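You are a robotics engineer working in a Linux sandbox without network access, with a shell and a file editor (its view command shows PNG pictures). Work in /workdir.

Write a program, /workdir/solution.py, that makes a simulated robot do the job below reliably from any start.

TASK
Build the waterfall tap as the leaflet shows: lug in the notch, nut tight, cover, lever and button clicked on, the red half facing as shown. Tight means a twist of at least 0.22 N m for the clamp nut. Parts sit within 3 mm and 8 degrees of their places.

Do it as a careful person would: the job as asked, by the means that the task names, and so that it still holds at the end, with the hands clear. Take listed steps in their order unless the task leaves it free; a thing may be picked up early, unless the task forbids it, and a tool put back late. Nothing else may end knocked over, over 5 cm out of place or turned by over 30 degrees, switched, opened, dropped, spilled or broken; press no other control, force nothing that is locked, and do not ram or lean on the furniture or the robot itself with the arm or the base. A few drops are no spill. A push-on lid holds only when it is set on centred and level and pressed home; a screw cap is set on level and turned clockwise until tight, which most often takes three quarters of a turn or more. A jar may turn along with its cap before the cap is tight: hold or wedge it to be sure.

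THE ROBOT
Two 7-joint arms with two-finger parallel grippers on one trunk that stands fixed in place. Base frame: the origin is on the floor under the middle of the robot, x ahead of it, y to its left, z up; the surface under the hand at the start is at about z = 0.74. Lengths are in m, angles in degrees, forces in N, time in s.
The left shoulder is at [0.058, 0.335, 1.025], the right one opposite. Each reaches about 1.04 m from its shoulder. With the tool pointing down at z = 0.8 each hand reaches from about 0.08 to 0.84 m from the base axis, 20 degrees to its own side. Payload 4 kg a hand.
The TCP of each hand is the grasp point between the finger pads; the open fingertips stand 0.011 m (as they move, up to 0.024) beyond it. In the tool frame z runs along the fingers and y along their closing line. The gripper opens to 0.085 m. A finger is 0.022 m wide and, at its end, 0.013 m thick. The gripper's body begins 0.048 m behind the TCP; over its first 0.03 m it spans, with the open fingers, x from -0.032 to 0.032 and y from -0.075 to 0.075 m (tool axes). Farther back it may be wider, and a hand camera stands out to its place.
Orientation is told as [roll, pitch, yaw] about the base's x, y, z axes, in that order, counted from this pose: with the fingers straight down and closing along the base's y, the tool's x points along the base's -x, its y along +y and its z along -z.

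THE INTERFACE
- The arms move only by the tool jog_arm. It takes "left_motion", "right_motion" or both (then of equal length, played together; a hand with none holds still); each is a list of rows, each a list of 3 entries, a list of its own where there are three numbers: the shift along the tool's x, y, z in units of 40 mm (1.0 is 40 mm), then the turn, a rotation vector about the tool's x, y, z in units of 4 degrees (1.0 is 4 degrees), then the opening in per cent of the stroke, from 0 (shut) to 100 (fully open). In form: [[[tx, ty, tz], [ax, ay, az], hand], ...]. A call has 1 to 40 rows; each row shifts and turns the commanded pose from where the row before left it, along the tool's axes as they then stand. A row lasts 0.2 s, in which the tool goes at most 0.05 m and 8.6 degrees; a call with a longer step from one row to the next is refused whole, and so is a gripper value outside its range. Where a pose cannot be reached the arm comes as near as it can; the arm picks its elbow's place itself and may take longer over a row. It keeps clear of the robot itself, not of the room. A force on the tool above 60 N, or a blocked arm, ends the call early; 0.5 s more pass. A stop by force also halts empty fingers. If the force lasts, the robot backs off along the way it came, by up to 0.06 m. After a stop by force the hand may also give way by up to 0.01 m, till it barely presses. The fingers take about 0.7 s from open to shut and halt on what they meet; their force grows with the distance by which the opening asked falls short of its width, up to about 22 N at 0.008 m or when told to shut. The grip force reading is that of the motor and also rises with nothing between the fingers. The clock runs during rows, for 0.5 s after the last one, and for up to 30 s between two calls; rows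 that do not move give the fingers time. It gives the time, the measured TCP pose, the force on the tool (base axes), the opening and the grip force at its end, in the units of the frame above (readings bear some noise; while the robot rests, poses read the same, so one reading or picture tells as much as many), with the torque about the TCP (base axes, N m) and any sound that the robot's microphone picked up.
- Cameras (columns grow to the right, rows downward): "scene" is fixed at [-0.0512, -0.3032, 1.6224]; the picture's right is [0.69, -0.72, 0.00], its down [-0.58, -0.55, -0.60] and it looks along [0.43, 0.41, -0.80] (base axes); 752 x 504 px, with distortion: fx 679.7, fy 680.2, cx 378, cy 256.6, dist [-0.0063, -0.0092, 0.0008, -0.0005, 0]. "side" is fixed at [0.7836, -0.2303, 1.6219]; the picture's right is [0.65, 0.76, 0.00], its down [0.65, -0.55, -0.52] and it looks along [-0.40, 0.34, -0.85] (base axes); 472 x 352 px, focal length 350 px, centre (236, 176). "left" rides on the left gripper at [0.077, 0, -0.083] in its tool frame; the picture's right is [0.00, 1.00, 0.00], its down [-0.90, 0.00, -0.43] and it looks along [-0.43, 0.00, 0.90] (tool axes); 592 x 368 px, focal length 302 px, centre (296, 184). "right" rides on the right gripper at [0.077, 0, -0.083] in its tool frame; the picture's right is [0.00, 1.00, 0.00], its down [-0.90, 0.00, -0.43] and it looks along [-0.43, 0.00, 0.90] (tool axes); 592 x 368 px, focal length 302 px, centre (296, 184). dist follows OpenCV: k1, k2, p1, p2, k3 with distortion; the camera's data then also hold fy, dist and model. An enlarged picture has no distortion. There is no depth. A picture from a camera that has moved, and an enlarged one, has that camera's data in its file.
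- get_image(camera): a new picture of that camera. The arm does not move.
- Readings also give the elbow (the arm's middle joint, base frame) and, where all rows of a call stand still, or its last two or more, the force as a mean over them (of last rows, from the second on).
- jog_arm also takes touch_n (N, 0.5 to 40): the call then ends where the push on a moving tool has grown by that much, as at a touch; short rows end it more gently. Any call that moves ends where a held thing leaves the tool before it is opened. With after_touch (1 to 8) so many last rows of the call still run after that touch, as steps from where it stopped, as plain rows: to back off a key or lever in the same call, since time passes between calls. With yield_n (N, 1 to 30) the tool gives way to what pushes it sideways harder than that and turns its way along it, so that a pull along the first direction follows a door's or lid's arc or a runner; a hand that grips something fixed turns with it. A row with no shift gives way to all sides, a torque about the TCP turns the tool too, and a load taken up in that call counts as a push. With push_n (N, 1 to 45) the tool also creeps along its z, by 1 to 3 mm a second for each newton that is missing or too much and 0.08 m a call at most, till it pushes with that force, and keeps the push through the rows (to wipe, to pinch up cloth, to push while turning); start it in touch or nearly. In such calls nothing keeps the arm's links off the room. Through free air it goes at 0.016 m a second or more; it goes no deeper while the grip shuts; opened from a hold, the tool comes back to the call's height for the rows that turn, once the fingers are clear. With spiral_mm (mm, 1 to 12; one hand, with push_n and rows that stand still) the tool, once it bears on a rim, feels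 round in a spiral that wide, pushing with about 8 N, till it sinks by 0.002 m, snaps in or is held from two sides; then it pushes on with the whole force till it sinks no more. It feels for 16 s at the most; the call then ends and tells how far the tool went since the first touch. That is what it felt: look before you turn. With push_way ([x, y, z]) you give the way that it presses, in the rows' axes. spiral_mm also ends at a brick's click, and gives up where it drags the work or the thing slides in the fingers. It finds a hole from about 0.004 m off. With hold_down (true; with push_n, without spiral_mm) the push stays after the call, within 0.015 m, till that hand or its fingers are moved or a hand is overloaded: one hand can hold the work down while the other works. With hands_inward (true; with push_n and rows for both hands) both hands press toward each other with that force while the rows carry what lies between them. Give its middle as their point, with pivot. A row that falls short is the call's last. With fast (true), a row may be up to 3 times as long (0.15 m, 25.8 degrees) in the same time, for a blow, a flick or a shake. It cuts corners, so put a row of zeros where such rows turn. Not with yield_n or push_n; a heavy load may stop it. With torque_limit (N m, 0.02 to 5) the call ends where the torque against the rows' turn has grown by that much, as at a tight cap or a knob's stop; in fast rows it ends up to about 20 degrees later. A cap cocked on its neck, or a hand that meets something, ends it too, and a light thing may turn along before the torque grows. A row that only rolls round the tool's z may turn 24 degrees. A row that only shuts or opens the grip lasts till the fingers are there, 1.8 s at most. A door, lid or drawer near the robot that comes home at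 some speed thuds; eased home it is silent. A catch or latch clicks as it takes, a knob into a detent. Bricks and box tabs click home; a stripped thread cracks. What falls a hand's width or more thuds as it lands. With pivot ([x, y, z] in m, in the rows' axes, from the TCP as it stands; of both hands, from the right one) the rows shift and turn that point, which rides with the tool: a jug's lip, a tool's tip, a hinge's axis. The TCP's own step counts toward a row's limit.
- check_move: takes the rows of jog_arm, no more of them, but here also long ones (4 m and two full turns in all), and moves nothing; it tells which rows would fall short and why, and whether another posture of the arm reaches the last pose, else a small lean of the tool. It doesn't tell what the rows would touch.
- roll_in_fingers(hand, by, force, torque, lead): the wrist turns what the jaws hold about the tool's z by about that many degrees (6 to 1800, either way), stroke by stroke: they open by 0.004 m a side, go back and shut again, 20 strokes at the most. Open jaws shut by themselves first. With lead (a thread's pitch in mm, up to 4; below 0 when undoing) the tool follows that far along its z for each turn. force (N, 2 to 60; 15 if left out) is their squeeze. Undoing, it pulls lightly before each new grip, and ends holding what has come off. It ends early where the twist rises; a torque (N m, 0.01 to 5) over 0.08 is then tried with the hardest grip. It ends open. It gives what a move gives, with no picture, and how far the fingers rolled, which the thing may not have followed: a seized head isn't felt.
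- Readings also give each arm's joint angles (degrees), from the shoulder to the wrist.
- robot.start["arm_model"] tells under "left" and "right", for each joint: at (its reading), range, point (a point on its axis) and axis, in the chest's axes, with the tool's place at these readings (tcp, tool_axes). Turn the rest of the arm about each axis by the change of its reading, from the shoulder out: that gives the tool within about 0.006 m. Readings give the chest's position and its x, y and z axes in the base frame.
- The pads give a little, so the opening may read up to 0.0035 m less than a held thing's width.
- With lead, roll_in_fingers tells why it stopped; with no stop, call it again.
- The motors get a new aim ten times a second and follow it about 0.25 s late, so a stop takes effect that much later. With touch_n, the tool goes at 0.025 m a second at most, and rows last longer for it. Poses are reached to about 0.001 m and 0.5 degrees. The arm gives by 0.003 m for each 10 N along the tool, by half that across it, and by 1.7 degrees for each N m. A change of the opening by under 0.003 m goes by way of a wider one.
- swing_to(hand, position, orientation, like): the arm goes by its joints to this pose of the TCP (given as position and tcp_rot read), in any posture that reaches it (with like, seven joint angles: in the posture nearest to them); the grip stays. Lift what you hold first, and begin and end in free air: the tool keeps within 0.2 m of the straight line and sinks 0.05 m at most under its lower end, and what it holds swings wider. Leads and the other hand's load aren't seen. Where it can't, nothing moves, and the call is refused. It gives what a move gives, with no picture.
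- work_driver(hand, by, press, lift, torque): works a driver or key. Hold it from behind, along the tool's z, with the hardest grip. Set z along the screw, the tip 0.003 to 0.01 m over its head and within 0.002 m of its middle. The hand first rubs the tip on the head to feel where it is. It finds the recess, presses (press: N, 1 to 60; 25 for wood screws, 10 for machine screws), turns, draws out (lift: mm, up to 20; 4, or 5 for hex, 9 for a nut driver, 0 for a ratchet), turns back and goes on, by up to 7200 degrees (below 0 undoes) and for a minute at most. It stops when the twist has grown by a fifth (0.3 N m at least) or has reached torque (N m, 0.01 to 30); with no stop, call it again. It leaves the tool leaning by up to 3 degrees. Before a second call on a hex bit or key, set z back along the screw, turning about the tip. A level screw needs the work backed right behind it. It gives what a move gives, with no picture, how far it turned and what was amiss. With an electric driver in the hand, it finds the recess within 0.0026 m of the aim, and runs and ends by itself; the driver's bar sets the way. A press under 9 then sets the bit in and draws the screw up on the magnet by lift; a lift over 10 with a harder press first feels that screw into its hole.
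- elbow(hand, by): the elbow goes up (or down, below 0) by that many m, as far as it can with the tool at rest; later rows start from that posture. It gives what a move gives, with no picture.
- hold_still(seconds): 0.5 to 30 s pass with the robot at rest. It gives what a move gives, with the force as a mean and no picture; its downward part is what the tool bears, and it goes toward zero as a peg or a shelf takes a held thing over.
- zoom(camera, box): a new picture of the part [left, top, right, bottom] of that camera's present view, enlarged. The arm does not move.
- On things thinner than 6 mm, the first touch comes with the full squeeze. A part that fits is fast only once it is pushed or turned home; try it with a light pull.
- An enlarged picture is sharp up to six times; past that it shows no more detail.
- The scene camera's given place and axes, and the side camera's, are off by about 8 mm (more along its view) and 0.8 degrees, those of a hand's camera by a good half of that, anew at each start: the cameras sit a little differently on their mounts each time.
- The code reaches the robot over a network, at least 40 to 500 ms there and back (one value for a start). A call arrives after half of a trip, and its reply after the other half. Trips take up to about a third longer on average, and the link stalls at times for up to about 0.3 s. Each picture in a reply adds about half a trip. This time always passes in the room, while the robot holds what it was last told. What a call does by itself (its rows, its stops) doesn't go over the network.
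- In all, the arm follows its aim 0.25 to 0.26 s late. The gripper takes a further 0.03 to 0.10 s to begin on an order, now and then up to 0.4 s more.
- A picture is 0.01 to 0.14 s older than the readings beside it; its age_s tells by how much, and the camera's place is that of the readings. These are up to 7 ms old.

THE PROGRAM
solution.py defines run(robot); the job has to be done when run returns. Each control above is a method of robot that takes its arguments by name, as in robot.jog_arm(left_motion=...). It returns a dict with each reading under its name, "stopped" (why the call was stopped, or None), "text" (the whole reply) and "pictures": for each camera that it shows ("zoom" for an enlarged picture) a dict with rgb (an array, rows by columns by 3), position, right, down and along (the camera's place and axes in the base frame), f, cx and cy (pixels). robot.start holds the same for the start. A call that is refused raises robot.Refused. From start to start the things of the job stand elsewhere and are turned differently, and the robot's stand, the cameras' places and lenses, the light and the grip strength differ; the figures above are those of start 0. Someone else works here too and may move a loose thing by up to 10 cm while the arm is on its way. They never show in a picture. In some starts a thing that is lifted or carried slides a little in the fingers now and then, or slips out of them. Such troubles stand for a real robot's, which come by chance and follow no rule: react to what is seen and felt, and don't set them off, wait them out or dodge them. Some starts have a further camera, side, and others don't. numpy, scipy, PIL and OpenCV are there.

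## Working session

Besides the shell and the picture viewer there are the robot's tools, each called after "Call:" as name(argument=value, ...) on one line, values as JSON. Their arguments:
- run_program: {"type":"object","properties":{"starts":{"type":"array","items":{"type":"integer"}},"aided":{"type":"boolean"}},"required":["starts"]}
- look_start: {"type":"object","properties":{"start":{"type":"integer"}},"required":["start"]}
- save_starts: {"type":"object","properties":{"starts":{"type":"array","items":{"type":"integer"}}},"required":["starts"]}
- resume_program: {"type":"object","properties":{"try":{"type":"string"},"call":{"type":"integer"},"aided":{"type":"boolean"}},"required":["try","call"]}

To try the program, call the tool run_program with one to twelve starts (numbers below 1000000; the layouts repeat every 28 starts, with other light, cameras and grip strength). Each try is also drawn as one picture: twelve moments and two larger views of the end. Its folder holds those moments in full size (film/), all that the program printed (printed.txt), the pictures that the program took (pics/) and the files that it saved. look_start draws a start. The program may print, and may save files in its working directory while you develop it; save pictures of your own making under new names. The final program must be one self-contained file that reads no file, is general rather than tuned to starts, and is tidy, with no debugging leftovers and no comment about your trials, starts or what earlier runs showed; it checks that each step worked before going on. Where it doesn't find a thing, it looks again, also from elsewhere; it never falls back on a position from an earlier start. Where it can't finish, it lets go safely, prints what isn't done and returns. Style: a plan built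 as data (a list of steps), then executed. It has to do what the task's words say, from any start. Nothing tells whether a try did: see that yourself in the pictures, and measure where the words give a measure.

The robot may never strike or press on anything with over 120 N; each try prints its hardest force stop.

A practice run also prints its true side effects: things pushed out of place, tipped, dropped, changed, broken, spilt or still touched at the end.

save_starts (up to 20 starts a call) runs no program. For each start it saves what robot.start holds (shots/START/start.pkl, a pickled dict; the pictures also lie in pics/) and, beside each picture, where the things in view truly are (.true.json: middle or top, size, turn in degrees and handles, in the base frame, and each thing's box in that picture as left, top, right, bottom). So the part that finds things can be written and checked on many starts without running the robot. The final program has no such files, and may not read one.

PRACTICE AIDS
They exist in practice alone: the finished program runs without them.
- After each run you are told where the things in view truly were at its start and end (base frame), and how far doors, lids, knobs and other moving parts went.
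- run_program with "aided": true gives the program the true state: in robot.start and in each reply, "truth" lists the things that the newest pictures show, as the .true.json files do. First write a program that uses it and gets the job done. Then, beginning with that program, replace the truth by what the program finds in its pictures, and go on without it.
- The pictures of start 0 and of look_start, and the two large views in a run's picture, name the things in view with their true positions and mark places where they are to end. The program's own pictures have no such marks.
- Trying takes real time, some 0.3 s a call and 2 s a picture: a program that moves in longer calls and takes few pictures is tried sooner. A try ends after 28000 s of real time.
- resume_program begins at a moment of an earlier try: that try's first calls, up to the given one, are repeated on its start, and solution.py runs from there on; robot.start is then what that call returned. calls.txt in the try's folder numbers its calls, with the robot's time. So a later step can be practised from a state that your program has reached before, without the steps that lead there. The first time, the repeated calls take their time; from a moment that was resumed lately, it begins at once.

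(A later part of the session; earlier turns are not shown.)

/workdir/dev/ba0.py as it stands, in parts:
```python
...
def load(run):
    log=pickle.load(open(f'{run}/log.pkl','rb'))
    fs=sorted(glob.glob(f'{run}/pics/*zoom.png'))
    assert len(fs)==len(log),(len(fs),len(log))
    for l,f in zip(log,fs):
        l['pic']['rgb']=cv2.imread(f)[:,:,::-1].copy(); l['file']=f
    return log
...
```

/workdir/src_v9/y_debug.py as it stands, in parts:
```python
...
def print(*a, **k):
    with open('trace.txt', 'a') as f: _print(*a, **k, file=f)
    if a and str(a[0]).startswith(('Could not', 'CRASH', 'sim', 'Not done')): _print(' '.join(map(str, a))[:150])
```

```bash
cd /workdir; cat src/c_arm.py; cat dev/why3.py; cat dev/mc.py
```

```text
# ---------------------------------------------------------------- the arms

STRAIGHT_DOWN = pose(turn=180 * Y)
STROKE = 85.0
WRIST_BACK = 309.5
UPPER_ARM, FOREARM = 421.0, 314.0
ARM_LENGTH = (290.0, 728.0)
TRUNK_FRONT = 190.0
GUARD_FORCE = 6.0


class Setback(Exception):
    """A step went wrong in a way that another attempt may mend."""


def tool_pose(at, yaw, lean=(0, 0, 0)):
    """The tool pointing down, turned by yaw, then leant by a level rotation vector."""
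    return pose(at, lean) @ pose(turn=yaw * Z) @ STRAIGHT_DOWN


def sighting(target, distance, yaw, slant, lean):
    """The tool pose from which the camera sees the target `slant` degrees off the tool's axis."""
    return tool_pose(target, yaw, lean) @ pose(-CAMERA_PLACE - distance * heading(90 + slant)[[0, 2, 1]])


def yaw_and_lean(tool):
    """The reverse of tool_pose."""
    lean = unit(np.cross(-Z, tool[:3, 2])) * angle_between(-Z, tool[:3, 2])
    return bearing(-(pose(turn=-lean) @ tool)[:3, 0]), lean


def raised(place, by):
    return pose(by * Z) @ place


class Arm:
    """One arm with its gripper and camera. `tool` and `gap` are measured, `aim` and `opening` commanded.
    The wrist keeps to the right of y = `leftmost`."""

    def __init__(self, robot, side):
        self.robot, self.side = robot, side
        self.outward = 1 if side == 'left' else -1
        chest, axes = robot.start['chest position'], np.array(robot.start['chest axes'])
        self.shoulder = to_mm(chest + robot.start['arm_model'][side]['point'][1] @ axes)
        self.mount, self.clicked, self.leftmost = np.zeros(6), False, np.inf
        self.read(robot.start)
        self.aim, self.opening = self.tool, min(self.gap, STROKE)

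    def ask(self, control, **arguments):
        try:
            return getattr(self.robot, control)(**arguments)
        except self.robot.Refused as refusal:
            raise Setback(f'{control} was refused: {refusal}') from refusal

    def read(self, reply):
        """Takes the readings from a reply. A snap tells that a part has clicked home, a pop that it is loose again."""
        self.reply = reply
        for line in reply.get('text', '').splitlines():
            for sound in re.findall('snap|click|pop', line) if line.startswith('heard') else ():
                self.clicked = sound != 'pop'
        self.tool = pose(to_mm(reply[self.side + '_position']))
        turn = Rotation.from_euler('xyz', reply[self.side + '_tcp_rot'], degrees=True)
        self.tool[:3, :3] = turn.as_matrix() @ STRAIGHT_DOWN[:3, :3]
        self.gap = 1000 * reply[self.side + '_grip_width']
        self.force = np.array(reply[self.side + '_wrist_force'])  #DBG
        self.elbow = to_mm(reply[self.side + '_elbow'])
        self.joints = np.array(reply[self.side + '_joint angles'])
        trace(self, reply)  #DBG

    # What the arm can reach

    def to_wrist(self, tool):
        return carry(tool, -WRIST_BACK * Z) - self.shoulder

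    def easy_yaw(self, tool):
        """The yaw at which the last joint is in the middle of its range."""
        return bearing(self.to_wrist(tool)) + 180 - 12 * self.outward

    def twist(self, tool):
        """How far the pose turns the last joint from the middle of its range."""
        return (yaw_and_lean(tool)[0] - self.easy_yaw(tool) + 180) % 360 - 180

    def strain(self, tool):
        """A cost that grows toward the limits of the arm and is infinite past them."""
        length, twist = np.linalg.norm(self.to_wrist(tool)), abs(self.twist(tool))
        wrist = carry(tool, -WRIST_BACK * Z)
        if twist > 148 or not ARM_LENGTH[0] < length < ARM_LENGTH[1]:
            return np.inf
        if min(tool[0, 3], wrist[0]) < TRUNK_FRONT or wrist[1] > self.leftmost:
            return np.inf
        roll, flex, turn = np.abs(self.posture(tool)[4:])
        if not 15 < flex < 112 or turn > 150:
            return np.inf
        return (length / 500 + 2 * ramp(length, 690, 730) + ramp(length, 360, 290) + ramp(max(twist, turn), 60, 160)
                + ramp(flex, 100, 115) + ramp(flex, 45, 15) + ramp(roll, 90, 120))

    def to_elbow(self, tool):
        """From the shoulder to the elbow, when that is up."""
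        wrist = self.to_wrist(tool)
        length = np.linalg.norm(wrist)
        spread = np.arccos(min(1.0, (length ** 2 + UPPER_ARM ** 2 - FOREARM ** 2) / (2 * length * UPPER_ARM)))
        return UPPER_ARM * (np.cos(spread) * unit(wrist) + np.sin(spread) * unit(Z - unit(wrist) * unit(wrist)[2]))

    def posture(self, tool):
        """Roughly the joint angles that reach the pose with the elbow up."""
        wrist, elbow = self.to_wrist(tool), self.to_elbow(tool)
        forearm, hinge = unit(wrist - elbow), heading(bearing(wrist) + 90)
        knuckle = unit(np.cross(forearm, tool[:3, 2]))
        turn = bearing([-knuckle @ tool[:3, 1], knuckle @ tool[:3, 0]]) + 12 * self.outward
        turn = self.twist(tool) + (turn - self.twist(tool) + 180) % 360 - 180
        tilt = bearing([elbow[2], elbow @ heading(bearing(wrist))])
        roll = bearing([knuckle @ hinge, knuckle @ np.cross(forearm, hinge)])
        return np.array([-self.outward * bearing(wrist), tilt, 0, angle_between(elbow, forearm),
                         self.outward * roll, angle_between(forearm, tool[:3, 2]), -self.outward * turn])

    def bones(self, tool):
        """Points along the arm at this pose, from the palm to the elbow."""
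        ends = carry(tool, -70 * Z), self.shoulder + self.to_elbow(tool)
        return np.vstack([np.linspace(self.shoulder + self.to_wrist(tool), end, 7) for end in ends])

    def nearness(self, tool, bones):
        """A cost for coming near the other arm's bones, infinite where the arms might meet."""
        apart = np.linalg.norm(self.bones(tool)[:, None] - bones, axis=2).min()
        return np.inf if apart < 170 else 2 * ramp(apart, 240, 170)

    def nearest_yaw(self, at, yaw):
        """The yaw nearest to this one that the arm takes with ease at a place."""
        upright = tool_pose(at, yaw)
        return self.easy_yaw(upright) + np.clip(self.twist(upright), -90, 90)

    # Moving

    def jog(self, path, **options):
        """Runs through these poses, one to a row, and tells why the arm stopped early, if it did.
        As the tool leans, the elbow drifts outward, so it is raised again on the way."""
        while path:
            count = next((i for i, tool in enumerate(path[:40]) if angle_between(tool[:3, 2], path[0][:3, 2]) > 15), 40)
            goals, path = path[:count], path[count:]
            steps = [inverse(before) @ goal for before, goal in zip([self.aim, *goals], goals)]
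            per_cent = 100 * self.opening / STROKE
            rows = [[(step[:3, 3] / 40).tolist(), (turn_of(step) / 4).tolist(), per_cent] for step in steps]
            self.read(self.ask('jog_arm', **{self.side + '_motion': rows}, **options))
            self.aim = goals[-1]
            stopped = self.reply['stopped'] or ('the arm fell short' if 'out of reach' in self.reply['text'] else None)
            if stopped or 'push_n' in options or np.linalg.norm(self.tool[:3, 3] - self.aim[:3, 3]) > 15:
                self.aim = self.tool
            if stopped:
                return stopped
            sag = (self.shoulder + self.to_elbow(self.tool) - self.elbow)[2]
            if path and sag > 10:
                before = self.elbow, self.joints  #DBG
                self.read(self.ask('elbow', hand=self.side, by=sag / 1000))
                note('  elbow', self.side, sag, *before, self.elbow, self.joints, self.tool[:3, 3] - self.aim[:3, 3], self.reply['stopped'])  #DBG
        return None

    def route(self, goals, stride):
        """Rows from the aim through these poses, turning the way that the last joint allows."""
        yaw, lean = yaw_and_lean(self.aim)
        yaw += 360 * round((self.easy_yaw(self.aim) - self.outward * self.joints[6] - yaw) / 360)
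        here, path = np.r_[self.aim[:3, 3], yaw, lean], []
        for goal in goals:
            there = np.r_[goal[:3, 3], self.easy_yaw(goal) + self.twist(goal), yaw_and_lean(goal)[1]]
            change = there - here
            if np.linalg.norm(change[:2]) < 1 and abs(change[3]) > 355:
                change[3] -= 360 * np.sign(change[3])
            rows = max(np.linalg.norm(change[:3]) / stride, (abs(change[3]) + np.linalg.norm(change[4:])) / 8)
            for share in np.linspace(0, 1, int(np.ceil(rows - 0.01)) + 1)[1:]:
                now = here + share * change
                path.append(tool_pose(now[:3], now[3], now[4:]))
            here = here + change
        return path

    def move(self, *goals, stride=35.0, **options):
        """Goes through these poses and comes to rest at the last."""
        stopped = self.jog(self.route(goals, stride) + [goals[-1]] * 3, **options)
        if stopped:
            raise Setback(stopped)

    def overhead(self, tool, level):
        """The pose raised to this level, and as much more upright as the arm's reach asks."""
        if level <= tool[2, 3]:
            return tool
        yaw, lean = yaw_and_lean(tool)
        options = [tool_pose([*tool[:2, 3], level], yaw, share * lean) for share in (1, 0.75, 0.5, 0.25, 0)]
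        return next((option for option in options if self.strain(option) < np.inf), options[0])

    def travel(self, goal, level, loaded=False):
        """Rises till the TCP is at this level, goes across and comes down to the goal.
        An empty hand's arm takes its usual posture again on the way, if it has drifted far from that."""
        lifted = [self.overhead(place, level) for place in (self.aim, goal)]
        if loaded:
            return self.move(*lifted, goal)
        self.move(*lifted)
        if np.abs(self.joints - self.posture(self.aim))[[0, 2]].max() > 30:
            self.change_posture(self.overhead(goal, level + 30))
        if self.aim[2, 3] > goal[2, 3] + 0.1:
            self.move(goal)

    def change_posture(self, tool):
        """Takes the elbow-up posture while the tool waits at this pose."""
        self.move(tool)
        turn = Rotation.from_matrix(tool[:3, :3] @ STRAIGHT_DOWN[:3, :3].T).as_euler('xyz', degrees=True)
        try:
            self.read(self.ask('swing_to', hand=self.side, position=((tool[:3, 3] + TABLE_HEIGHT * Z) / 1000).tolist(),
                               orientation=turn.tolist(), like=self.posture(tool).tolist()))
        except Setback:
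            print('REFUSED swing')  #DBG
            return
        DBG['swings'] = DBG.get('swings', 0) + 1  #DBG
        if self.reply['stopped']:
            self.aim = self.tool
        self.move(tool)

    def settle(self, goal, point):
        """Goes gently to the goal, then corrects by the measured pose till this point of the tool is in place."""
        self.move(goal, stride=5.0, touch_n=GUARD_FORCE)
        for _ in range(5):
            miss = carry(goal, point) - carry(self.tool, point)
            if np.linalg.norm(miss * [1, 1, 0.3]) < 0.2:
                break
            self.move(pose(0.8 * miss) @ self.aim)
        DBG.setdefault('turns', []).append(np.linalg.norm(turn_of(inverse(goal) @ self.tool)))  #DBG

    def lower(self, depth, force, stride=2.0):
        """Goes straight down till it has gone this deep or pushes with this force; tells whether it touched."""
        goal = raised(self.aim, -depth)
        return bool(self.jog(self.route([goal], stride) + [goal] * 2, touch_n=force))

    def set_opening(self, opening):
        self.opening = float(np.clip(opening, 0, STROKE))
        self.jog([self.aim])

    # Looking

    def viewpoint(self, target, distance, twist, slant, lean=(0, 0, 0)):
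        """A pose for looking at the target, leant toward the shoulder as far as the arm's length asks."""
        toward_shoulder = unit(np.cross(Z, self.shoulder - target))
        for extra in range(0, 50, 4):
            leaning = lean + extra * toward_shoulder
            tool = sighting(target, distance, self.easy_yaw(tool_pose(target, 0, leaning)) + twist, slant, leaning)
            if np.linalg.norm(self.to_wrist(tool)) < ARM_LENGTH[1] - 25:
                break
        return tool

    def look(self, target=None, radius=None):
        """A picture of all that is in view, or an enlarged one of a ball round the target."""
        if target is None:
            reply = self.ask('get_image', camera=self.side)
        else:
            lens = self.robot.start['pictures'][self.side]
            size = np.array(lens['rgb'].shape[1::-1])
            socket = self.tool @ pose(CAMERA_PLACE) @ pose(self.mount[:3], self.mount[3:])
            local = carry(inverse(socket), target) @ CAMERA_AXES
            middle = (lens['cx'], lens['cy']) + lens['f'] * local[:2] / local[2]
            half = size / 2 * np.clip(2 * lens['f'] * radius / local[2] / size[1], 1 / 6, 1)
            middle = np.clip(middle, half, size - half)
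            corners = *(middle - half), *(middle + half)
            reply = self.ask('zoom', camera=self.side, box=[int(round(value)) for value in corners])
        record(self, reply)  #DBG
        return View(reply['pictures'][self.side if target is None else 'zoom'], self.tool, self.gap, self.mount)
import sys; sys.argv=['x']
exec(open('dev/plan1.py').read().split("if __name__")[0])
job=mkjob(8); seat(job,'comb')
job.things['nut']=Body(NUT,pose((365,-350,0)))
rest=RESTS['cartridge'][1]; job.rests['cartridge']=rest
place=pose((290,-201,0),-47*Z)@pose(-10.5*X)@rest.pose; job.things['cartridge']=Body(rest.solids,place)
print(job.tap[:3,3],place.round(2))
cl=Clutter(job.others('cartridge'))
def reason(a,tool):
    L=np.linalg.norm(a.to_wrist(tool)); w=carry(tool,-WRIST_BACK*Z); p=a.posture(tool)
    return f"len{L:.0f} x{w[0]:.0f} tw{a.twist(tool):.0f} flex{p[5]:.0f} turn{p[6]:.0f}"
for hold in rest.holds:
    for cost,g in sorted(grasps(hold,rest),key=first):
        for spin in hold.spins:
            t=place@hold.axes@pose(turn=spin*Z)@g
            if angle_between(t[:3,2],-Z)>55: continue
            cr=cl.crowding(t,16,hold.width+8,hold.width)
            way=way_out(t,16)
            eff=[round(job.effort(a,way),1) for a in job.arms]
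            if cr<np.inf and abs(g[0,3])>0 and cost<9: print(spin,round(cost,1),'lean',yaw_and_lean(t)[1].round(),'crowd',round(cr,1),eff,[reason(a,t) for a in job.arms])
import sys; ARGS=sys.argv[1:]; sys.argv=['x']
exec(open('dev/plan1.py').read().split("if __name__")[0])
from collections import Counter
def scene(n,name,k,seed):
    job=mkjob(n); rng=np.random.default_rng([n,k,seed,len(name),ord(name[2])])
    for p in SEATS:
        if p==name: break
        seat(job,p)
    rest=RESTS[name][k]; home=job.things[name].pose[:3,3]*[1,1,0]
    for _ in range(200):
        at=job.tap[:3,3]*[1,1,0]+rng.uniform(40,140)*heading(rng.uniform(0,360)) if seed%4==0 else home+np.r_[rng.normal(0,38,2),0]
        b=Body(rest.solids,pose(at,rng.uniform(0,360)*Z)@rest.pose); sk=b.skin(3)
        if at[0]>job.tap[0,3]-175 and min(o.distance(sk).min() for o in job.others(name))>0.5 and carry(inverse(job.things['leaflet'].pose),at)[0]<0: break
    job.things[name],job.rests[name]=b,rest
    return job
def feasible(job,name):
    rest,place=job.rests[name],job.things[name].pose; cl=Clutter(job.others(name)); C=Counter()
    for r,hold in enumerate(rest.holds):
        for cost,g in sorted(grasps(hold,rest),key=first):
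            for spin in hold.spins:
                t=place@hold.axes@pose(turn=spin*Z)@g
                if angle_between(t[:3,2],-Z)>MOST_LEAN+3 or carry(t,hand_skin(hold.width))[:,2].min()<TABLE_CLEARANCE: continue
                way=way_out(t,16)
                if min(job.effort(a,way) for a in job.arms)==np.inf: C['arm']+=1; continue
                if cl.crowding(t,16,hold.width+8,hold.width)<np.inf: return r,cost
                C['room']+=1
    return None,dict(C)
def one(arg):
    n,name,k,seed=arg; job=scene(*arg); r,c=feasible(job,name); b=job.things[name]; sk=b.skin(3)
    d={q:round(o.distance(sk).min()) for q,o in job.things.items() if q!=name and o.distance(sk).min()<45}
    return arg,r,c,(b.ball()[0][:2]-job.tap[:2,3]).round(),round(bearing(b.pose[:3,2])),d,round(job.tap[0,3])
if __name__=='__main__':
    from multiprocessing import Pool
    jobs=[(n,name,k,s) for name in (ARGS[0].split(',') if ARGS[0]!='all' else SEATS) for k,r in enumerate(RESTS[name]) if r.holds and (r.tilt or name!='rod') for n in range(28) for s in [n+28*i for i in range(int(ARGS[1]))]]
    if len(ARGS)>2: jobs=[o[0] for o in pickle.load(open(ARGS[2],'rb')) if o[1] is None and o[0] in jobs]
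    out=Pool(2).map(one,jobs,4)
    if len(ARGS)<3: pickle.dump(out,open('dev/mc.pkl','wb'))
    T={}
    for o in out: T.setdefault(o[0][1:3],Counter())[o[1]]+=1
    for k,v in T.items(): print(k,dict(v))
```

```bash
cd /workdir; export OMP_NUM_THREADS=1 OPENBLAS_NUM_THREADS=1; cat dev/plan1.py; cat dev/b.sh; ls dev; ls runs | tail -5; (time timeout 500 python3 dev/mc.py cartridge 1) 2>&1 | tail
```

```text
exec(open('dev/lib.py').read())
exec(open('src/d_parts.py').read()); exec(open('src/e_task.py').read()); exec(open('src/y_debug.py').read()); print=_print
class R: pass
TAPS=pickle.load(open('dev/taps.pkl','rb'))
def shot_truth(n):
    T={}
    for f in glob.glob(f'shots/{n}/**/*.true.json',recursive=True):
        d=json.load(open(f))
        for t in (d if isinstance(d,list) else d.get('things',[])): T[SHORT[t['name']]]=t
    return T
def mkjob(n):
    rb=R(); rb.start=pickle.load(open(f'shots/{n}/start.pkl','rb'))
    job=Job(rb); T,t=TAPS[n]; tr=shot_truth(n); job.things['tap']=Body(TAP,T); DBG['job']=job; job.arms[0].leftmost=T[1,3]+ROOM_TO_THE_LEFT
    if any(k not in tr for k in RESTS):
        r=sorted(glob.glob(f'runs/0[12]*_start{n}/log.pkl'))[-1]
        for l in pickle.load(open(r,'rb'))['log']:
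            for x in l['truth'] or []: tr.setdefault(SHORT[x['name']],x)
    job.things['leaflet']=Body(LEAFLET,pose(to_mm(t['centre'])*[1,1,0],(t['yaw']+90)*Z)@pose(-96.5*X)@pose(turn=LEAFLET_LEAN*Y))
    for k in RESTS: job.things[k]=Body(RESTS[k][0].solids,true_place(tr[k])); job.rests[k]=RESTS[k][0]
    return job
globals()['show_move']=lambda *a:None
def seat(job,k): job.things[k]=job.seated(k,6*(k=='nut'))
def one(n):
    job=mkjob(n); o=f'{n} {job.tap[:2,3].round()}'; t0=time.time()
    for k in SEATS:
        m=job.plan_move(k,job.rests[k],job.things[k].pose,job.seats_on_tap(k),job.arms)
        if m: t=job.things[k].pose@m.pick; o+=f" | {k[:3]} {m.arm.side[0]} {m.cost:.1f}{' tight' if m.opening-m.hold.width<10 else ''} p{angle_between(t[:3,2],-Z):.0f}"+(f' high{m.seat.short}' if m.seat.short else '')
        else: o+=f' | {k} NONE'
        seat(job,k)
    return o+f' {time.time()-t0:.0f}s'
if __name__=='__main__':
    from multiprocessing import Pool
    for o in Pool(2).map(one,[int(n) for n in sys.argv[1].split(',')] if len(sys.argv)>1 else range(28),1): print(o)
cd /workdir; python3 dev/build.py solution.py dbg src/a_shapes.py src/b_vision.py src/c_arm.py src/d_parts.py src/e_task.py $1 src/y_debug.py && python3 -c "import solution" && wc -l solution.py
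b.sh
ba0.py
base.py
base2.py
build.py
cal0.npy
cal017.pkl
cal019.pkl
collect1.py
d16.py
ed.py
elb.py
elb2.py
fall0.py
fall1.py
fall2.py
fall3.py
fk.py
h_drop.py
h_drop2.py
h_leaf.py
h_side.py
h_slid.py
h_spin.py
h_tip.py
h_wheel.py
jl.py
lay.py
layouts.pkl
leaf2.py
lib.py
m1.py
m2.py
mc.py
mkloads.py
mont.py
obs019.pkl
p1.py
p2.py
p3.py
p4.py
p5.py
p6.py
p6p.py
plan1.py
plan2.py
probe.py
probe2.py
rect.py
replay.py
scan.py
scan2.py
seat1.py
show.py
side1.py
side2.py
slides.py
spin1.py
spin2.py
t1.py
t10.py
t11.py
t16.py
t2.py
t3.py
t4.py
t5.py
t6.py
t7.py
t8.py
t9.py
taps.pkl
trk.py
why.py
why2.py
why3.py
wit.py
046_start201
046_start202
046_start203
046_start204
046_start205
('cartridge', 0) {0: 28}
('cartridge', 1) {1: 3, 0: 24, None: 1}

real	0m11.788s
user	0m14.491s
sys	0m0.289s
```

```bash
cd /workdir; cat src/a_shapes.py
```

```text
"""Builds the waterfall tap: comb, cartridge, nut, cover, lever, button and pop-up rod.

PLAN, at the end, lists the steps; each checks its own result and is tried again after a setback.
Things are found by fitting models of their shapes to the hand cameras' pictures.
Lengths are in mm and angles in degrees; z counts from the nominal table top.
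A pose is a 4 x 4 matrix.
"""
import re
from collections import namedtuple
from contextlib import suppress
from functools import lru_cache
from itertools import chain, product
from operator import itemgetter

import cv2
import numpy as np
from scipy.spatial import cKDTree
from scipy.spatial.transform import Rotation

TABLE_HEIGHT = 740.0
X, Y, Z = np.eye(3)
first = itemgetter(0)


# ---------------------------------------------------------------- geometry

def unit(v):
    return v / (np.linalg.norm(v, axis=-1, keepdims=True) + 1e-12)


def pose(at=(0, 0, 0), turn=(0, 0, 0)):
    """The pose with this origin and this rotation vector."""
    matrix = np.eye(4)
    matrix[:3, :3] = Rotation.from_rotvec(np.asarray(turn, float), degrees=True).as_matrix()
    matrix[:3, 3] = at
    return matrix


def about(point, turn):
    """The turn by this rotation vector about a point."""
    return pose(point, turn) @ pose(np.negative(point))


def inverse(matrix):
    return np.linalg.inv(matrix)


def carry(matrix, points):
    """Points given in a pose's frame, as seen from outside it."""
    return np.asarray(points, float) @ matrix[:3, :3].T + matrix[:3, 3]


def turn_of(matrix):
    return Rotation.from_matrix(matrix[:3, :3]).as_rotvec(degrees=True)


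def bearing(v):
    return np.degrees(np.arctan2(v[1], v[0]))


def heading(angle):
    return np.array([np.cos(np.radians(angle)), np.sin(np.radians(angle)), 0.0])


def angle_between(a, b):
    return np.degrees(np.arccos(np.clip(unit(a) @ unit(b), -1, 1)))


def steps_between(low, high, spacing):
    """The middles of equal steps of about this size."""
    count = max(1, int(round((high - low) / spacing)))
    return low + (np.arange(count) + 0.5) * (high - low) / count


def both_ways(most, step):
    return np.arange(-most, most + step / 2, step)


def at_height(xy, z):
    return np.column_stack([xy, np.broadcast_to(z, len(xy))])


# ---------------------------------------------------------------- shapes

class Solid:
    """An upright piece of a thing. `shows` names the edges that pictures show well:
    t(op), b(ottom) and s(ides); `trust` is their weight in a fine measurement.
    `tint` is its colour, where that is dependable."""

    def __init__(self, z, bevel=0.0, shows='tbs', trust=1.0, tint=None):
        self.low, self.high = z
        self.bevel, self.shows, self.trust, self.tint = bevel, shows, trust, tint

    def distance(self, points):
        """Signed distance of points from the solid, below zero inside."""
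        across = self.distance_across(points[..., 0], points[..., 1])
        along = np.maximum(self.low - points[..., 2], points[..., 2] - self.high)
        return np.where((across > 0) & (along > 0), np.hypot(across, along), np.maximum(across, along))

    def edges(self, eye, spacing):
        """Points on the edges and their directions, side by side in one array."""
        found = [np.zeros((0, 6))]
        for letter, z, inset in (('t', self.high, self.bevel), ('b', self.low, 0.0)):
            if letter in self.shows:
                xy, way = self.rim(inset, spacing)
                found.append(np.hstack([at_height(xy, z), at_height(way, 0)]))
        if 's' in self.shows:
            heights = steps_between(self.low, self.high - self.bevel, spacing)
            found.append(np.array([[*xy, z, 0, 0, 1] for xy in self.flanks(eye) for z in heights]))
        return np.vstack(found)

    def skin(self, spacing, inset=0.0):
        """Points all over the surface."""
        rim = self.rim(0.0, spacing)[0]
        grid = np.stack(np.meshgrid(*(steps_between(a, b, spacing)
                                      for a, b in zip(rim.min(0), rim.max(0)))), -1).reshape(-1, 2)
        face = grid[self.distance_across(*grid.T) < -inset]
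        levels = np.linspace(self.low + inset, self.high - inset, int((self.high - self.low) / spacing) + 2)
        return np.vstack([at_height(face, self.high), at_height(face, self.low)]
                         + [at_height(rim, z) for z in levels])


class Tube(Solid):
    def __init__(self, radius, z, bore=0.0, at=(0, 0), **looks):
        super().__init__(z, **looks)
        self.radius, self.bore, self.at = radius, bore, np.array(at, float)

    def distance_across(self, x, y):
        r = np.hypot(x - self.at[0], y - self.at[1])
        return np.maximum(r - self.radius, self.bore - r) if self.bore else r - self.radius

    def rim(self, inset, spacing):
        points, ways = [], []
        for r in filter(None, (self.radius - inset, self.bore)):
            angles = steps_between(0, 2 * np.pi, min(spacing / r, np.pi / 6))
            points.append(self.at + r * np.column_stack([np.cos(angles), np.sin(angles)]))
            ways.append(np.column_stack([-np.sin(angles), np.cos(angles)]))
        return np.vstack(points), np.vstack(ways)

    def flanks(self, eye):
        toward = eye[:2] - self.at
        spread = np.degrees(np.arccos(min(1.0, self.radius / (np.linalg.norm(toward) + 1e-9))))
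        return [self.at + self.radius * heading(bearing(toward) + side)[:2] for side in (spread, -spread)]


class Prism(Solid):
    def __init__(self, corners, z, **looks):
        """The corners of a convex outline, counter-clockwise."""
        super().__init__(z, **looks)
        self.corners = np.array(corners, float)
        sides = np.roll(self.corners, -1, axis=0) - self.corners
        self.lengths, self.ways = np.linalg.norm(sides, axis=1), unit(sides)
        self.normals = self.ways[:, ::-1] * [1, -1]

    def distance_across(self, x, y):
        return np.max([(x - c[0]) * n[0] + (y - c[1]) * n[1] for c, n in zip(self.corners, self.normals)], axis=0)

    def rim(self, inset, spacing):
        rows = np.array([[*(corner + s * way - inset * normal), *way]
                         for corner, way, normal, length in zip(self.corners, self.ways, self.normals, self.lengths)
                         if length > 1
                         for s in steps_between(inset, length - inset, spacing)])
        return rows[:, :2], rows[:, 2:]

    def flanks(self, eye):
        return self.corners


def box(x, y, z, **looks):
    (x0, x1), (y0, y1) = sorted(x), sorted(y)
    return Prism([(x0, y0), (x1, y0), (x1, y1), (x0, y1)], z, **looks)


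def ring_of(radius, angles, at=(0, 0)):
    return [np.add(at, radius * heading(a)[:2]) for a in angles]


class Body(namedtuple('Body', 'solids pose')):
    """Solids at a pose."""

    def distance(self, points):
        local = carry(inverse(self.pose), points)
        return np.min([solid.distance(local) for solid in self.solids], axis=0)

    def skin(self, spacing):
        return carry(self.pose, np.vstack([solid.skin(spacing) for solid in self.solids]))

    def ball(self):
        """The middle and the radius of a ball round the body."""
        skin = self.skin(4)
        middle = (skin.min(0) + skin.max(0)) / 2
        return middle, np.linalg.norm(skin - middle, axis=1).max()


# Every part has its origin in the middle of its foot, z up, and x where the spout points in the end.
PLATE_HEIGHT = 13.5
PLATE = [box((-62, 48), (-62, 62), (0, PLATE_HEIGHT), bevel=0.5, shows='t', trust=0.02, tint='dark')]
BOLTS = [Prism(ring_of(4.7, range(0, 360, 60), (x, y)), (14, 17), shows='t', tint='pale')
         for x in (-50, 36) for y in (-50, 50)]
TAP_BODY = [
    Tube(25, (14, 104), bore=16, shows=''),
    Tube(19, (104, 116), bore=16.2, bevel=0.8, shows='t'),
    Tube(8.2, (14, 52.3), bore=4.4, at=(-42, 0), shows='t', trust=0.3),
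    box((20, 123), (-19.6, 19.6), (57, 62), shows=''),
    *(box((20, 123), (16.3 * side, 19.6 * side), (62, 76), shows='') for side in (-1, 1)),
]
TAP = PLATE + BOLTS + TAP_BODY
COMB = [
    box((-6, 6), (-16, 16), (15, 27), bevel=0.4, tint='grey'),
    box((-6, 6), (-16, 16), (0, 15), shows='bs'),
]
CARTRIDGE = [
    Tube(15, (2, 41.4), bevel=0.2, tint='blue'),
    Tube(14, (0, 2), shows=''),
    Tube(10.5, (42, 57), tint='grey'),
    box((-4.5, 4.5), (-4.5, 4.5), (57, 69.8), shows='ts'),
    box((-3, 3), (-3, 3), (69.8, 71.3), shows='t'),
    box((14.5, 18.1), (-2.7, 2.7), (30, 40), shows='ts', tint='yellow'),
]
NUT = [
    Tube(22.3, (13, 16.1), bore=11, bevel=0.5, shows='t'),
    Tube(22.3, (0, 13), bore=19, shows='bs'),
]
COVER = [
    Tube(11.1, (23, 24.7), bore=10.9, shows='t'),
    Tube(23.4, (15, 18.6), shows='t', trust=0.2, tint='grey'),
    Tube(25, (0, 15), bore=22.6, shows='bs', trust=0.5),
]
LEVER = [
    Tube(22, (18, 24.1), bore=7, bevel=2, shows='t', tint='grey'),
    Tube(22, (0, 18), shows='s'),
    box((19, 65), (-11.5, 11.5), (17, 23.8), bevel=1.5, shows='t', tint='grey'),
]
BUTTON = [
    Prism(ring_of(8, range(180, 361, 30)), (14, 14.8), shows='', tint='red'),
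    Prism(ring_of(8, range(0, 181, 30)), (14, 14.8), shows='', tint='blue'),
    box((-7.5, 7.5), (-0.01, 0.01), (14, 14.8), shows='t'),
    Tube(8.2, (13.5, 14.8), shows='t'),
    Tube(9.5, (6.5, 13.5), shows='bs', trust=0.3),
    Tube(6.3, (0, 6.5), shows='bs', trust=0.3),
]
ROD = [
    Tube(5.4, (88, 92), shows='t'),
    Tube(7, (76, 88), shows='s'),
    Tube(5.4, (70, 76), shows='b'),
    Tube(3, (0, 70), shows='bs'),
]
BESIDE_ROD = [Tube(6.3, (0, 66), shows='s')]
STAND = [Tube(27, (0, 32), bore=4.4, bevel=0.8, tint='brown')]
LEAFLET_FOOT = [box((0, 14), (-210, 210), (0, 4), shows='t', tint='grey')]
LEAFLET = [box((0, 6), (-225, 225), (0, 315))]
LEAFLET_LEAN = 32.0

# A part that has fallen over shows other edges, and a round one may have rolled by any angle.
FALLEN_COMB = [
    box((-6, 6), (-16, 16), (13.5, 27), bevel=0.4, tint='grey'),
    *(box((-6, 6), (y - 0.9, y + 0.9), (0, 13.5), shows='bs') for y in np.linspace(-15.1, 15.1, 7)),
]
FALLEN_CARTRIDGE = [*CARTRIDGE[:3], Tube(5, (57, 71), shows='')]
FALLEN_NUT = [
    Tube(19, (13, 16.1), bore=11, shows='tb'),
    Tube(22.3, (0, 16.1), bore=19, shows='bs'),
]
FALLEN_COVER = [
    COVER[0],
    Tube(22.6, (17, 19), bore=18, shows='', tint='grey'),
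    Tube(25, (0, 15), bore=22.6, shows='b', tint='grey'),
]
NUT_ON_ITS_RIM = [
    Tube(22.3, (0, 13), bore=19.5, shows='bs'),
    Tube(22.3, (13, 16.1), bore=11, shows='t'),
]
COVER_ON_ITS_RIM = [
    Tube(25.2, (0, 17), bore=22.6, shows='bs'),
    Tube(22, (17, 21.5), shows=''),
    Tube(11.1, (21.5, 24.7), bore=10.9, shows='t'),
    box((-25.2, -22), (-11, 11), (1, 16), shows='', tint='grey'),
]
FALLEN_LEVER = [
    Tube(22, (0, 24.1), shows='b', tint='grey'),
    box((-4.8, 4.8), (-4.8, 4.8), (0, 1), shows='b'),
    box((19, 65), (-11.5, 11.5), (17, 23.8), shows='b', tint='grey'),
]
LEVER_ON_ITS_SIDE = {up: [
    Tube(22, (0, 24.1), bore=7, bevel=1, shows='tb'),
    box((19, 65), (-11.5, 11.5), (17, 23.8), shows=''),
    box((19, 65), (11.2 * up, 11.5 * up), (17.4, 23.4), tint='grey'),
    box((-8, 8), (20.5 * up, 22 * up), (1, 23), shows='', tint='grey'),
] for up in (1, -1)}
FALLEN_BUTTON = [
    Tube(8.2, (13.5, 14.8), shows='t'),
    Tube(9.5, (6.5, 13.5), shows='bs'),
    Tube(6.6, (0, 6.5), shows='bs', tint='grey'),
]
FALLEN_ROD = [
    Tube(5.4, (88, 92), shows='t'),
    Tube(7, (76, 88), shows='s', tint='grey'),
    Tube(5.4, (70, 76), shows='b'),
    Tube(3, (0, 70), shows='bs', tint='grey'),
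]

# Behind the fingers, in the tool's frame: the palm, then the wrist, the camera and the arm's last link.
PALM = box((-32, 32), (-48, 48), (-78, -48))
ARM_END = [
    box((-60, 44), (-45, 45), (-130, -78)),
    box((44, 108), (-25, 25), (-125, -72)),
    Tube(48, (-330, -130)),
]


def finger_reach(gap):
    """How far the fingertips stand beyond the TCP at this opening."""
    return np.sqrt(57.2 ** 2 - (gap / 2 - 4.9) ** 2) - 32.7


def finger_solids(gap):
    """The fingers, which thicken from the tips back, and their knuckles, in the tool's frame."""
    tip, inner = finger_reach(gap), gap / 2
    pieces = (11, 8, 0, 38), (11, 14, 6, 38), (13, 22, 24, 45), (14, 32, 36, 58)
    fingers = [box((-half, half), (side * inner, side * (inner + thickness)), (tip - back, tip - front))
               for side in (-1, 1) for half, thickness, front, back in pieces]
    knuckles = [box((-20, 20), (side * max(inner - 3, 1), side * 75), (-78, min(tip - 52, -28))) for side in (-1, 1)]
    return fingers + knuckles


def hand_solids(gap):
    return finger_solids(gap) + [PALM] + ARM_END
```

```bash
cd /workdir; export OMP_NUM_THREADS=1 OPENBLAS_NUM_THREADS=1; for p in comb cartridge nut cover; do ( time timeout 200 python3 dev/mc.py $p 3 ) 2>&1 | grep -v '^$\|user\|sys'; cp dev/mc.pkl dev/mc_$p.pkl; done
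```

```text
('comb', 0) {1: 8, 0: 75, None: 1}
('comb', 1) {0: 51, 1: 20, None: 13}
('comb', 2) {0: 72, None: 12}
('comb', 3) {0: 76, None: 8}
real	1m44.201s
('cartridge', 0) {0: 84}
('cartridge', 1) {1: 9, 0: 70, None: 5}
real	0m53.019s
real	3m20.084s
('cover', 0) {0: 82, None: 2}
('cover', 1) {0: 82, None: 2}
('cover', 2) {0: 74, None: 10}
real	3m9.141s
```

```bash
cd /workdir; python3 - <<'E'
import pickle
for p in ['comb','cartridge','cover']:
    for o in pickle.load(open(f'dev/mc_{p}.pkl','rb')):
        if o[1] is None: print(o[0],o[0][3]%4==0,o[2:])
E
```

```text
(6, 'comb', 0, 34) False ({'room': 242, 'arm': 34}, array([-86., -31.]), 0, {'tap': 24}, 555)
(0, 'comb', 1, 56) True ({'room': 92, 'arm': 38}, array([-112.,   10.]), -102, {'tap': 45, 'cover': 34}, 455)
(2, 'comb', 1, 58) False ({'room': 100, 'arm': 30}, array([ 2., 79.]), 100, {'tap': 1, 'stand': 39}, 504)
(4, 'comb', 1, 32) True ({'room': 88, 'arm': 42}, array([-70., -37.]), 104, {'tap': 3}, 405)
(6, 'comb', 1, 6) False ({'room': 112, 'arm': 18}, array([-98., -30.]), -152, {'tap': 30}, 555)
(8, 'comb', 1, 8) True ({'room': 82, 'arm': 48}, array([-82.,  36.]), -95, {'tap': 17, 'nut': 8}, 405)
(8, 'comb', 1, 64) True ({'room': 84, 'arm': 46}, array([-110.,  -54.]), -61, {'tap': 41, 'cartridge': 12}, 405)
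(12, 'comb', 1, 68) True ({'room': 93, 'arm': 37}, array([-73.,   2.]), 58, {'tap': 5}, 404)
(16, 'comb', 1, 72) True ({'room': 124, 'arm': 6}, array([-109.,   -0.]), 147, {'tap': 41, 'button': 11}, 655)
(17, 'comb', 1, 73) False ({'room': 100, 'arm': 30}, array([-101.,   69.]), 81, {'tap': 35, 'stand': 17, 'rod': 41}, 455)
(20, 'comb', 1, 20) True ({'room': 106, 'arm': 24}, array([ 3., 87.]), 79, {'tap': 8}, 405)
(20, 'comb', 1, 48) True ({'room': 88, 'arm': 42}, array([-106.,   22.]), -107, {'tap': 39, 'nut': 8}, 405)
(22, 'comb', 1, 78) False ({'room': 88, 'arm': 42}, array([-102.,  -21.]), 130, {'tap': 33}, 405)
(24, 'comb', 1, 52) True ({'room': 82, 'arm': 48}, array([-134.,  -17.]), -112, {'tap': 45}, 455)
(3, 'comb', 2, 31) False ({'room': 41, 'arm': 17}, array([148., 329.]), 111, {'leaflet': 23}, 405)
(4, 'comb', 2, 60) True ({'room': 36, 'arm': 22}, array([-105.,  -21.]), -13, {'tap': 25}, 405)
(6, 'comb', 2, 34) False ({'room': 46, 'arm': 12}, array([-160.,   10.]), 131, {'tap': 35}, 555)
(7, 'comb', 2, 35) False ({'room': 54, 'arm': 4}, array([15., 94.]), -115, {'tap': 17, 'stand': 12, 'rod': 35}, 455)
(7, 'comb', 2, 63) False ({'room': 46, 'arm': 12}, array([-89.,  58.]), -175, {'tap': 27, 'button': 34}, 455)
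(8, 'comb', 2, 36) True ({'room': 38, 'arm': 20}, array([-83., -47.]), 179, {'tap': 21, 'cartridge': 21}, 405)
(8, 'comb', 2, 64) True ({'room': 42, 'arm': 16}, array([-5., 74.]), -172, {'tap': 4}, 405)
(13, 'comb', 2, 13) False ({'room': 46, 'arm': 12}, array([-56., -67.]), -17, {'tap': 1}, 455)
(15, 'comb', 2, 71) False ({'room': 46, 'arm': 12}, array([129., -19.]), 128, {'leaflet': 14}, 505)
(16, 'comb', 2, 16) True ({'room': 58}, array([-86.,   1.]), 106, {'tap': 25, 'button': 5}, 655)
(24, 'comb', 2, 52) True ({'room': 43, 'arm': 15}, array([-67.,  43.]), -170, {'tap': 4, 'cartridge': 15}, 455)
(24, 'comb', 2, 80) True ({'room': 46, 'arm': 12}, array([-79.,  74.]), -93, {'tap': 25, 'cartridge': 2}, 455)
(0, 'comb', 3, 28) True ({'room': 84, 'arm': 18}, array([-85.,  81.]), -145, {'tap': 24, 'stand': 2, 'rod': 25}, 455)
(2, 'comb', 3, 2) False ({'room': 76, 'arm': 26}, array([-1., 90.]), -6, {'tap': 11}, 504)
(4, 'comb', 3, 4) True ({'room': 76, 'arm': 26}, array([-105.,   39.]), 54, {'tap': 30, 'nut': 40}, 405)
(6, 'comb', 3, 34) False ({'room': 86, 'arm': 16}, array([-99., -29.]), -57, {'tap': 30}, 555)
(13, 'comb', 3, 13) False ({'room': 83, 'arm': 19}, array([-80., -28.]), -111, {'tap': 16}, 455)
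(16, 'comb', 3, 44) True ({'room': 55, 'arm': 47}, array([25., 86.]), 165, {'tap': 7}, 655)
(17, 'comb', 3, 73) False ({'room': 86, 'arm': 16}, array([-92.,  63.]), 9, {'tap': 36, 'stand': 21}, 455)
(27, 'comb', 3, 55) False ({'room': 70, 'arm': 32}, array([ 53., 159.]), -35, {'cartridge': 5}, 505)
(0, 'cartridge', 1, 56) True ({'room': 72, 'arm': 46}, array([-92.,  -1.]), 178, {'tap': 8, 'cover': 26, 'comb': 32}, 455)
(4, 'cartridge', 1, 32) True ({'room': 63, 'arm': 55}, array([-100.,   -5.]), -4, {'tap': 16, 'comb': 34}, 405)
(4, 'cartridge', 1, 60) True ({'room': 55, 'arm': 63}, array([-115.,   28.]), 42, {'tap': 27, 'nut': 24, 'comb': 40}, 405)
(22, 'cartridge', 1, 22) False ({'room': 67, 'arm': 51}, array([-137.,   93.]), 121, {'stand': 7, 'rod': 30}, 405)
(22, 'cartridge', 1, 50) False ({'room': 57, 'arm': 61}, array([-108.,   41.]), 12, {'tap': 23, 'stand': 27, 'comb': 41}, 405)
(4, 'cover', 0, 32) True ({'room': 1062, 'arm': 690}, array([-85., -20.]), 0, {'tap': 12, 'comb': 37}, 405)
(20, 'cover', 0, 76) True ({'room': 1092, 'arm': 660}, array([-77.,   5.]), 0, {'tap': 4, 'lever': 33, 'comb': 37}, 405)
(12, 'cover', 1, 12) True ({'room': 846, 'arm': 330}, array([-75.,  24.]), -162, {'tap': 2, 'comb': 38}, 404)
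(12, 'cover', 1, 68) True ({'room': 789, 'arm': 387}, array([-92.,   3.]), -115, {'tap': 19, 'comb': 38}, 404)
(0, 'cover', 2, 56) True ({'room': 70, 'arm': 24}, array([-88.,  70.]), -109, {'tap': 16, 'stand': 10, 'comb': 43, 'rod': 33}, 455)
(8, 'cover', 2, 36) True ({'room': 44, 'arm': 50}, array([-98., -19.]), -3, {'tap': 6, 'comb': 16}, 405)
(12, 'cover', 2, 12) True ({'room': 45, 'arm': 49}, array([-81., -15.]), 74, {'tap': 7, 'comb': 12}, 404)
(16, 'cover', 2, 16) True ({'arm': 46, 'room': 48}, array([96., 47.]), -45, {'tap': 12}, 655)
(18, 'cover', 2, 18) False ({'room': 38, 'arm': 56}, array([-60., -80.]), -151, {'tap': 8}, 555)
(20, 'cover', 2, 48) True ({'room': 58, 'arm': 36}, array([-29., -85.]), 2, {'tap': 1, 'lever': 36, 'button': 16}, 405)
(22, 'cover', 2, 22) False ({'room': 46, 'arm': 48}, array([ 15., -91.]), -168, {'tap': 5, 'button': 36}, 405)
(23, 'cover', 2, 23) False ({'room': 74, 'arm': 20}, array([-141.,  -26.]), -41, {'tap': 10}, 554)
(25, 'cover', 2, 25) False ({'room': 66, 'arm': 28}, array([-131.,   68.]), -148, {'tap': 31, 'comb': 42}, 455)
(27, 'cover', 2, 55) False ({'room': 67, 'arm': 27}, array([-120.,  -35.]), -49, {'tap': 8, 'button': 22, 'comb': 28}, 505)
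```

```bash
cd /workdir; ls runs/046_start204 runs/046_start204/film; cat runs/046_start204/printed.txt; tail -30 runs/046_start204/calls.txt
```

```text
runs/046_start204:
calls.txt
film
film.png
pics
printed.txt
solution.py

runs/046_start204/film:
00_0s.png
01_28s.png
02_67s.png
03_95s.png
04_125s.png
05_198s.png
06_251s.png
07_350s.png
08_450s.png
09_569s.png
10_797s.png
11_859s.png
Could not set the comb into the spout: stopped in row 8 (right hand): the held thing left the tool; the commanded pose is now the measured one
Could not set the cartridge in, lug in the notch: stopped in row 8 (left hand): the held thing left the tool; the commanded pose is now the measured one
Could not set the cartridge in, lug in the notch: the fingers missed the cartridge
Could not set the cartridge in, lug in the notch: no grasp reaches the cartridge
Could not set the cartridge in, lug in the notch: no grasp reaches the cartridge
Could not set the cartridge in, lug in the notch: no grasp reaches the cartridge
Could not set the cartridge in, lug in the notch: no grasp reaches the cartridge
Could not set the cartridge in, lug in the notch: no grasp reaches the cartridge
Could not set the cartridge in, lug in the notch: no grasp reaches the cartridge
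Not done: set the cartridge in, lug in the notch; set the nut on; tighten the nut; click the cover on; keep the button within reach; click the lever on; click the button in; face the red half to the left, as seen from the spout; set the rod into its guide; take the hands clear
291 750.2 s jog_arm
292 752.6 s jog_arm
293 754.2 s jog_arm
294 755.9 s jog_arm
295 757.5 s jog_arm
296 759.3 s jog_arm
297 760.9 s jog_arm
298 764.4 s jog_arm
299 765.6 s jog_arm
300 768.9 s jog_arm
301 772.5 s jog_arm
302 772.9 s zoom
303 777.8 s jog_arm
304 778.2 s zoom
305 797.3 s jog_arm
306 800.6 s jog_arm
307 808.4 s jog_arm
308 811.3 s jog_arm
309 818.4 s jog_arm
310 821.3 s jog_arm
311 829.6 s jog_arm
312 832.5 s jog_arm
313 839.9 s jog_arm
314 842.8 s jog_arm
315 848.1 s jog_arm
316 849.2 s jog_arm
317 852.5 s jog_arm
318 854.0 s jog_arm
319 857.0 s swing_to
320 858.5 s jog_arm
```

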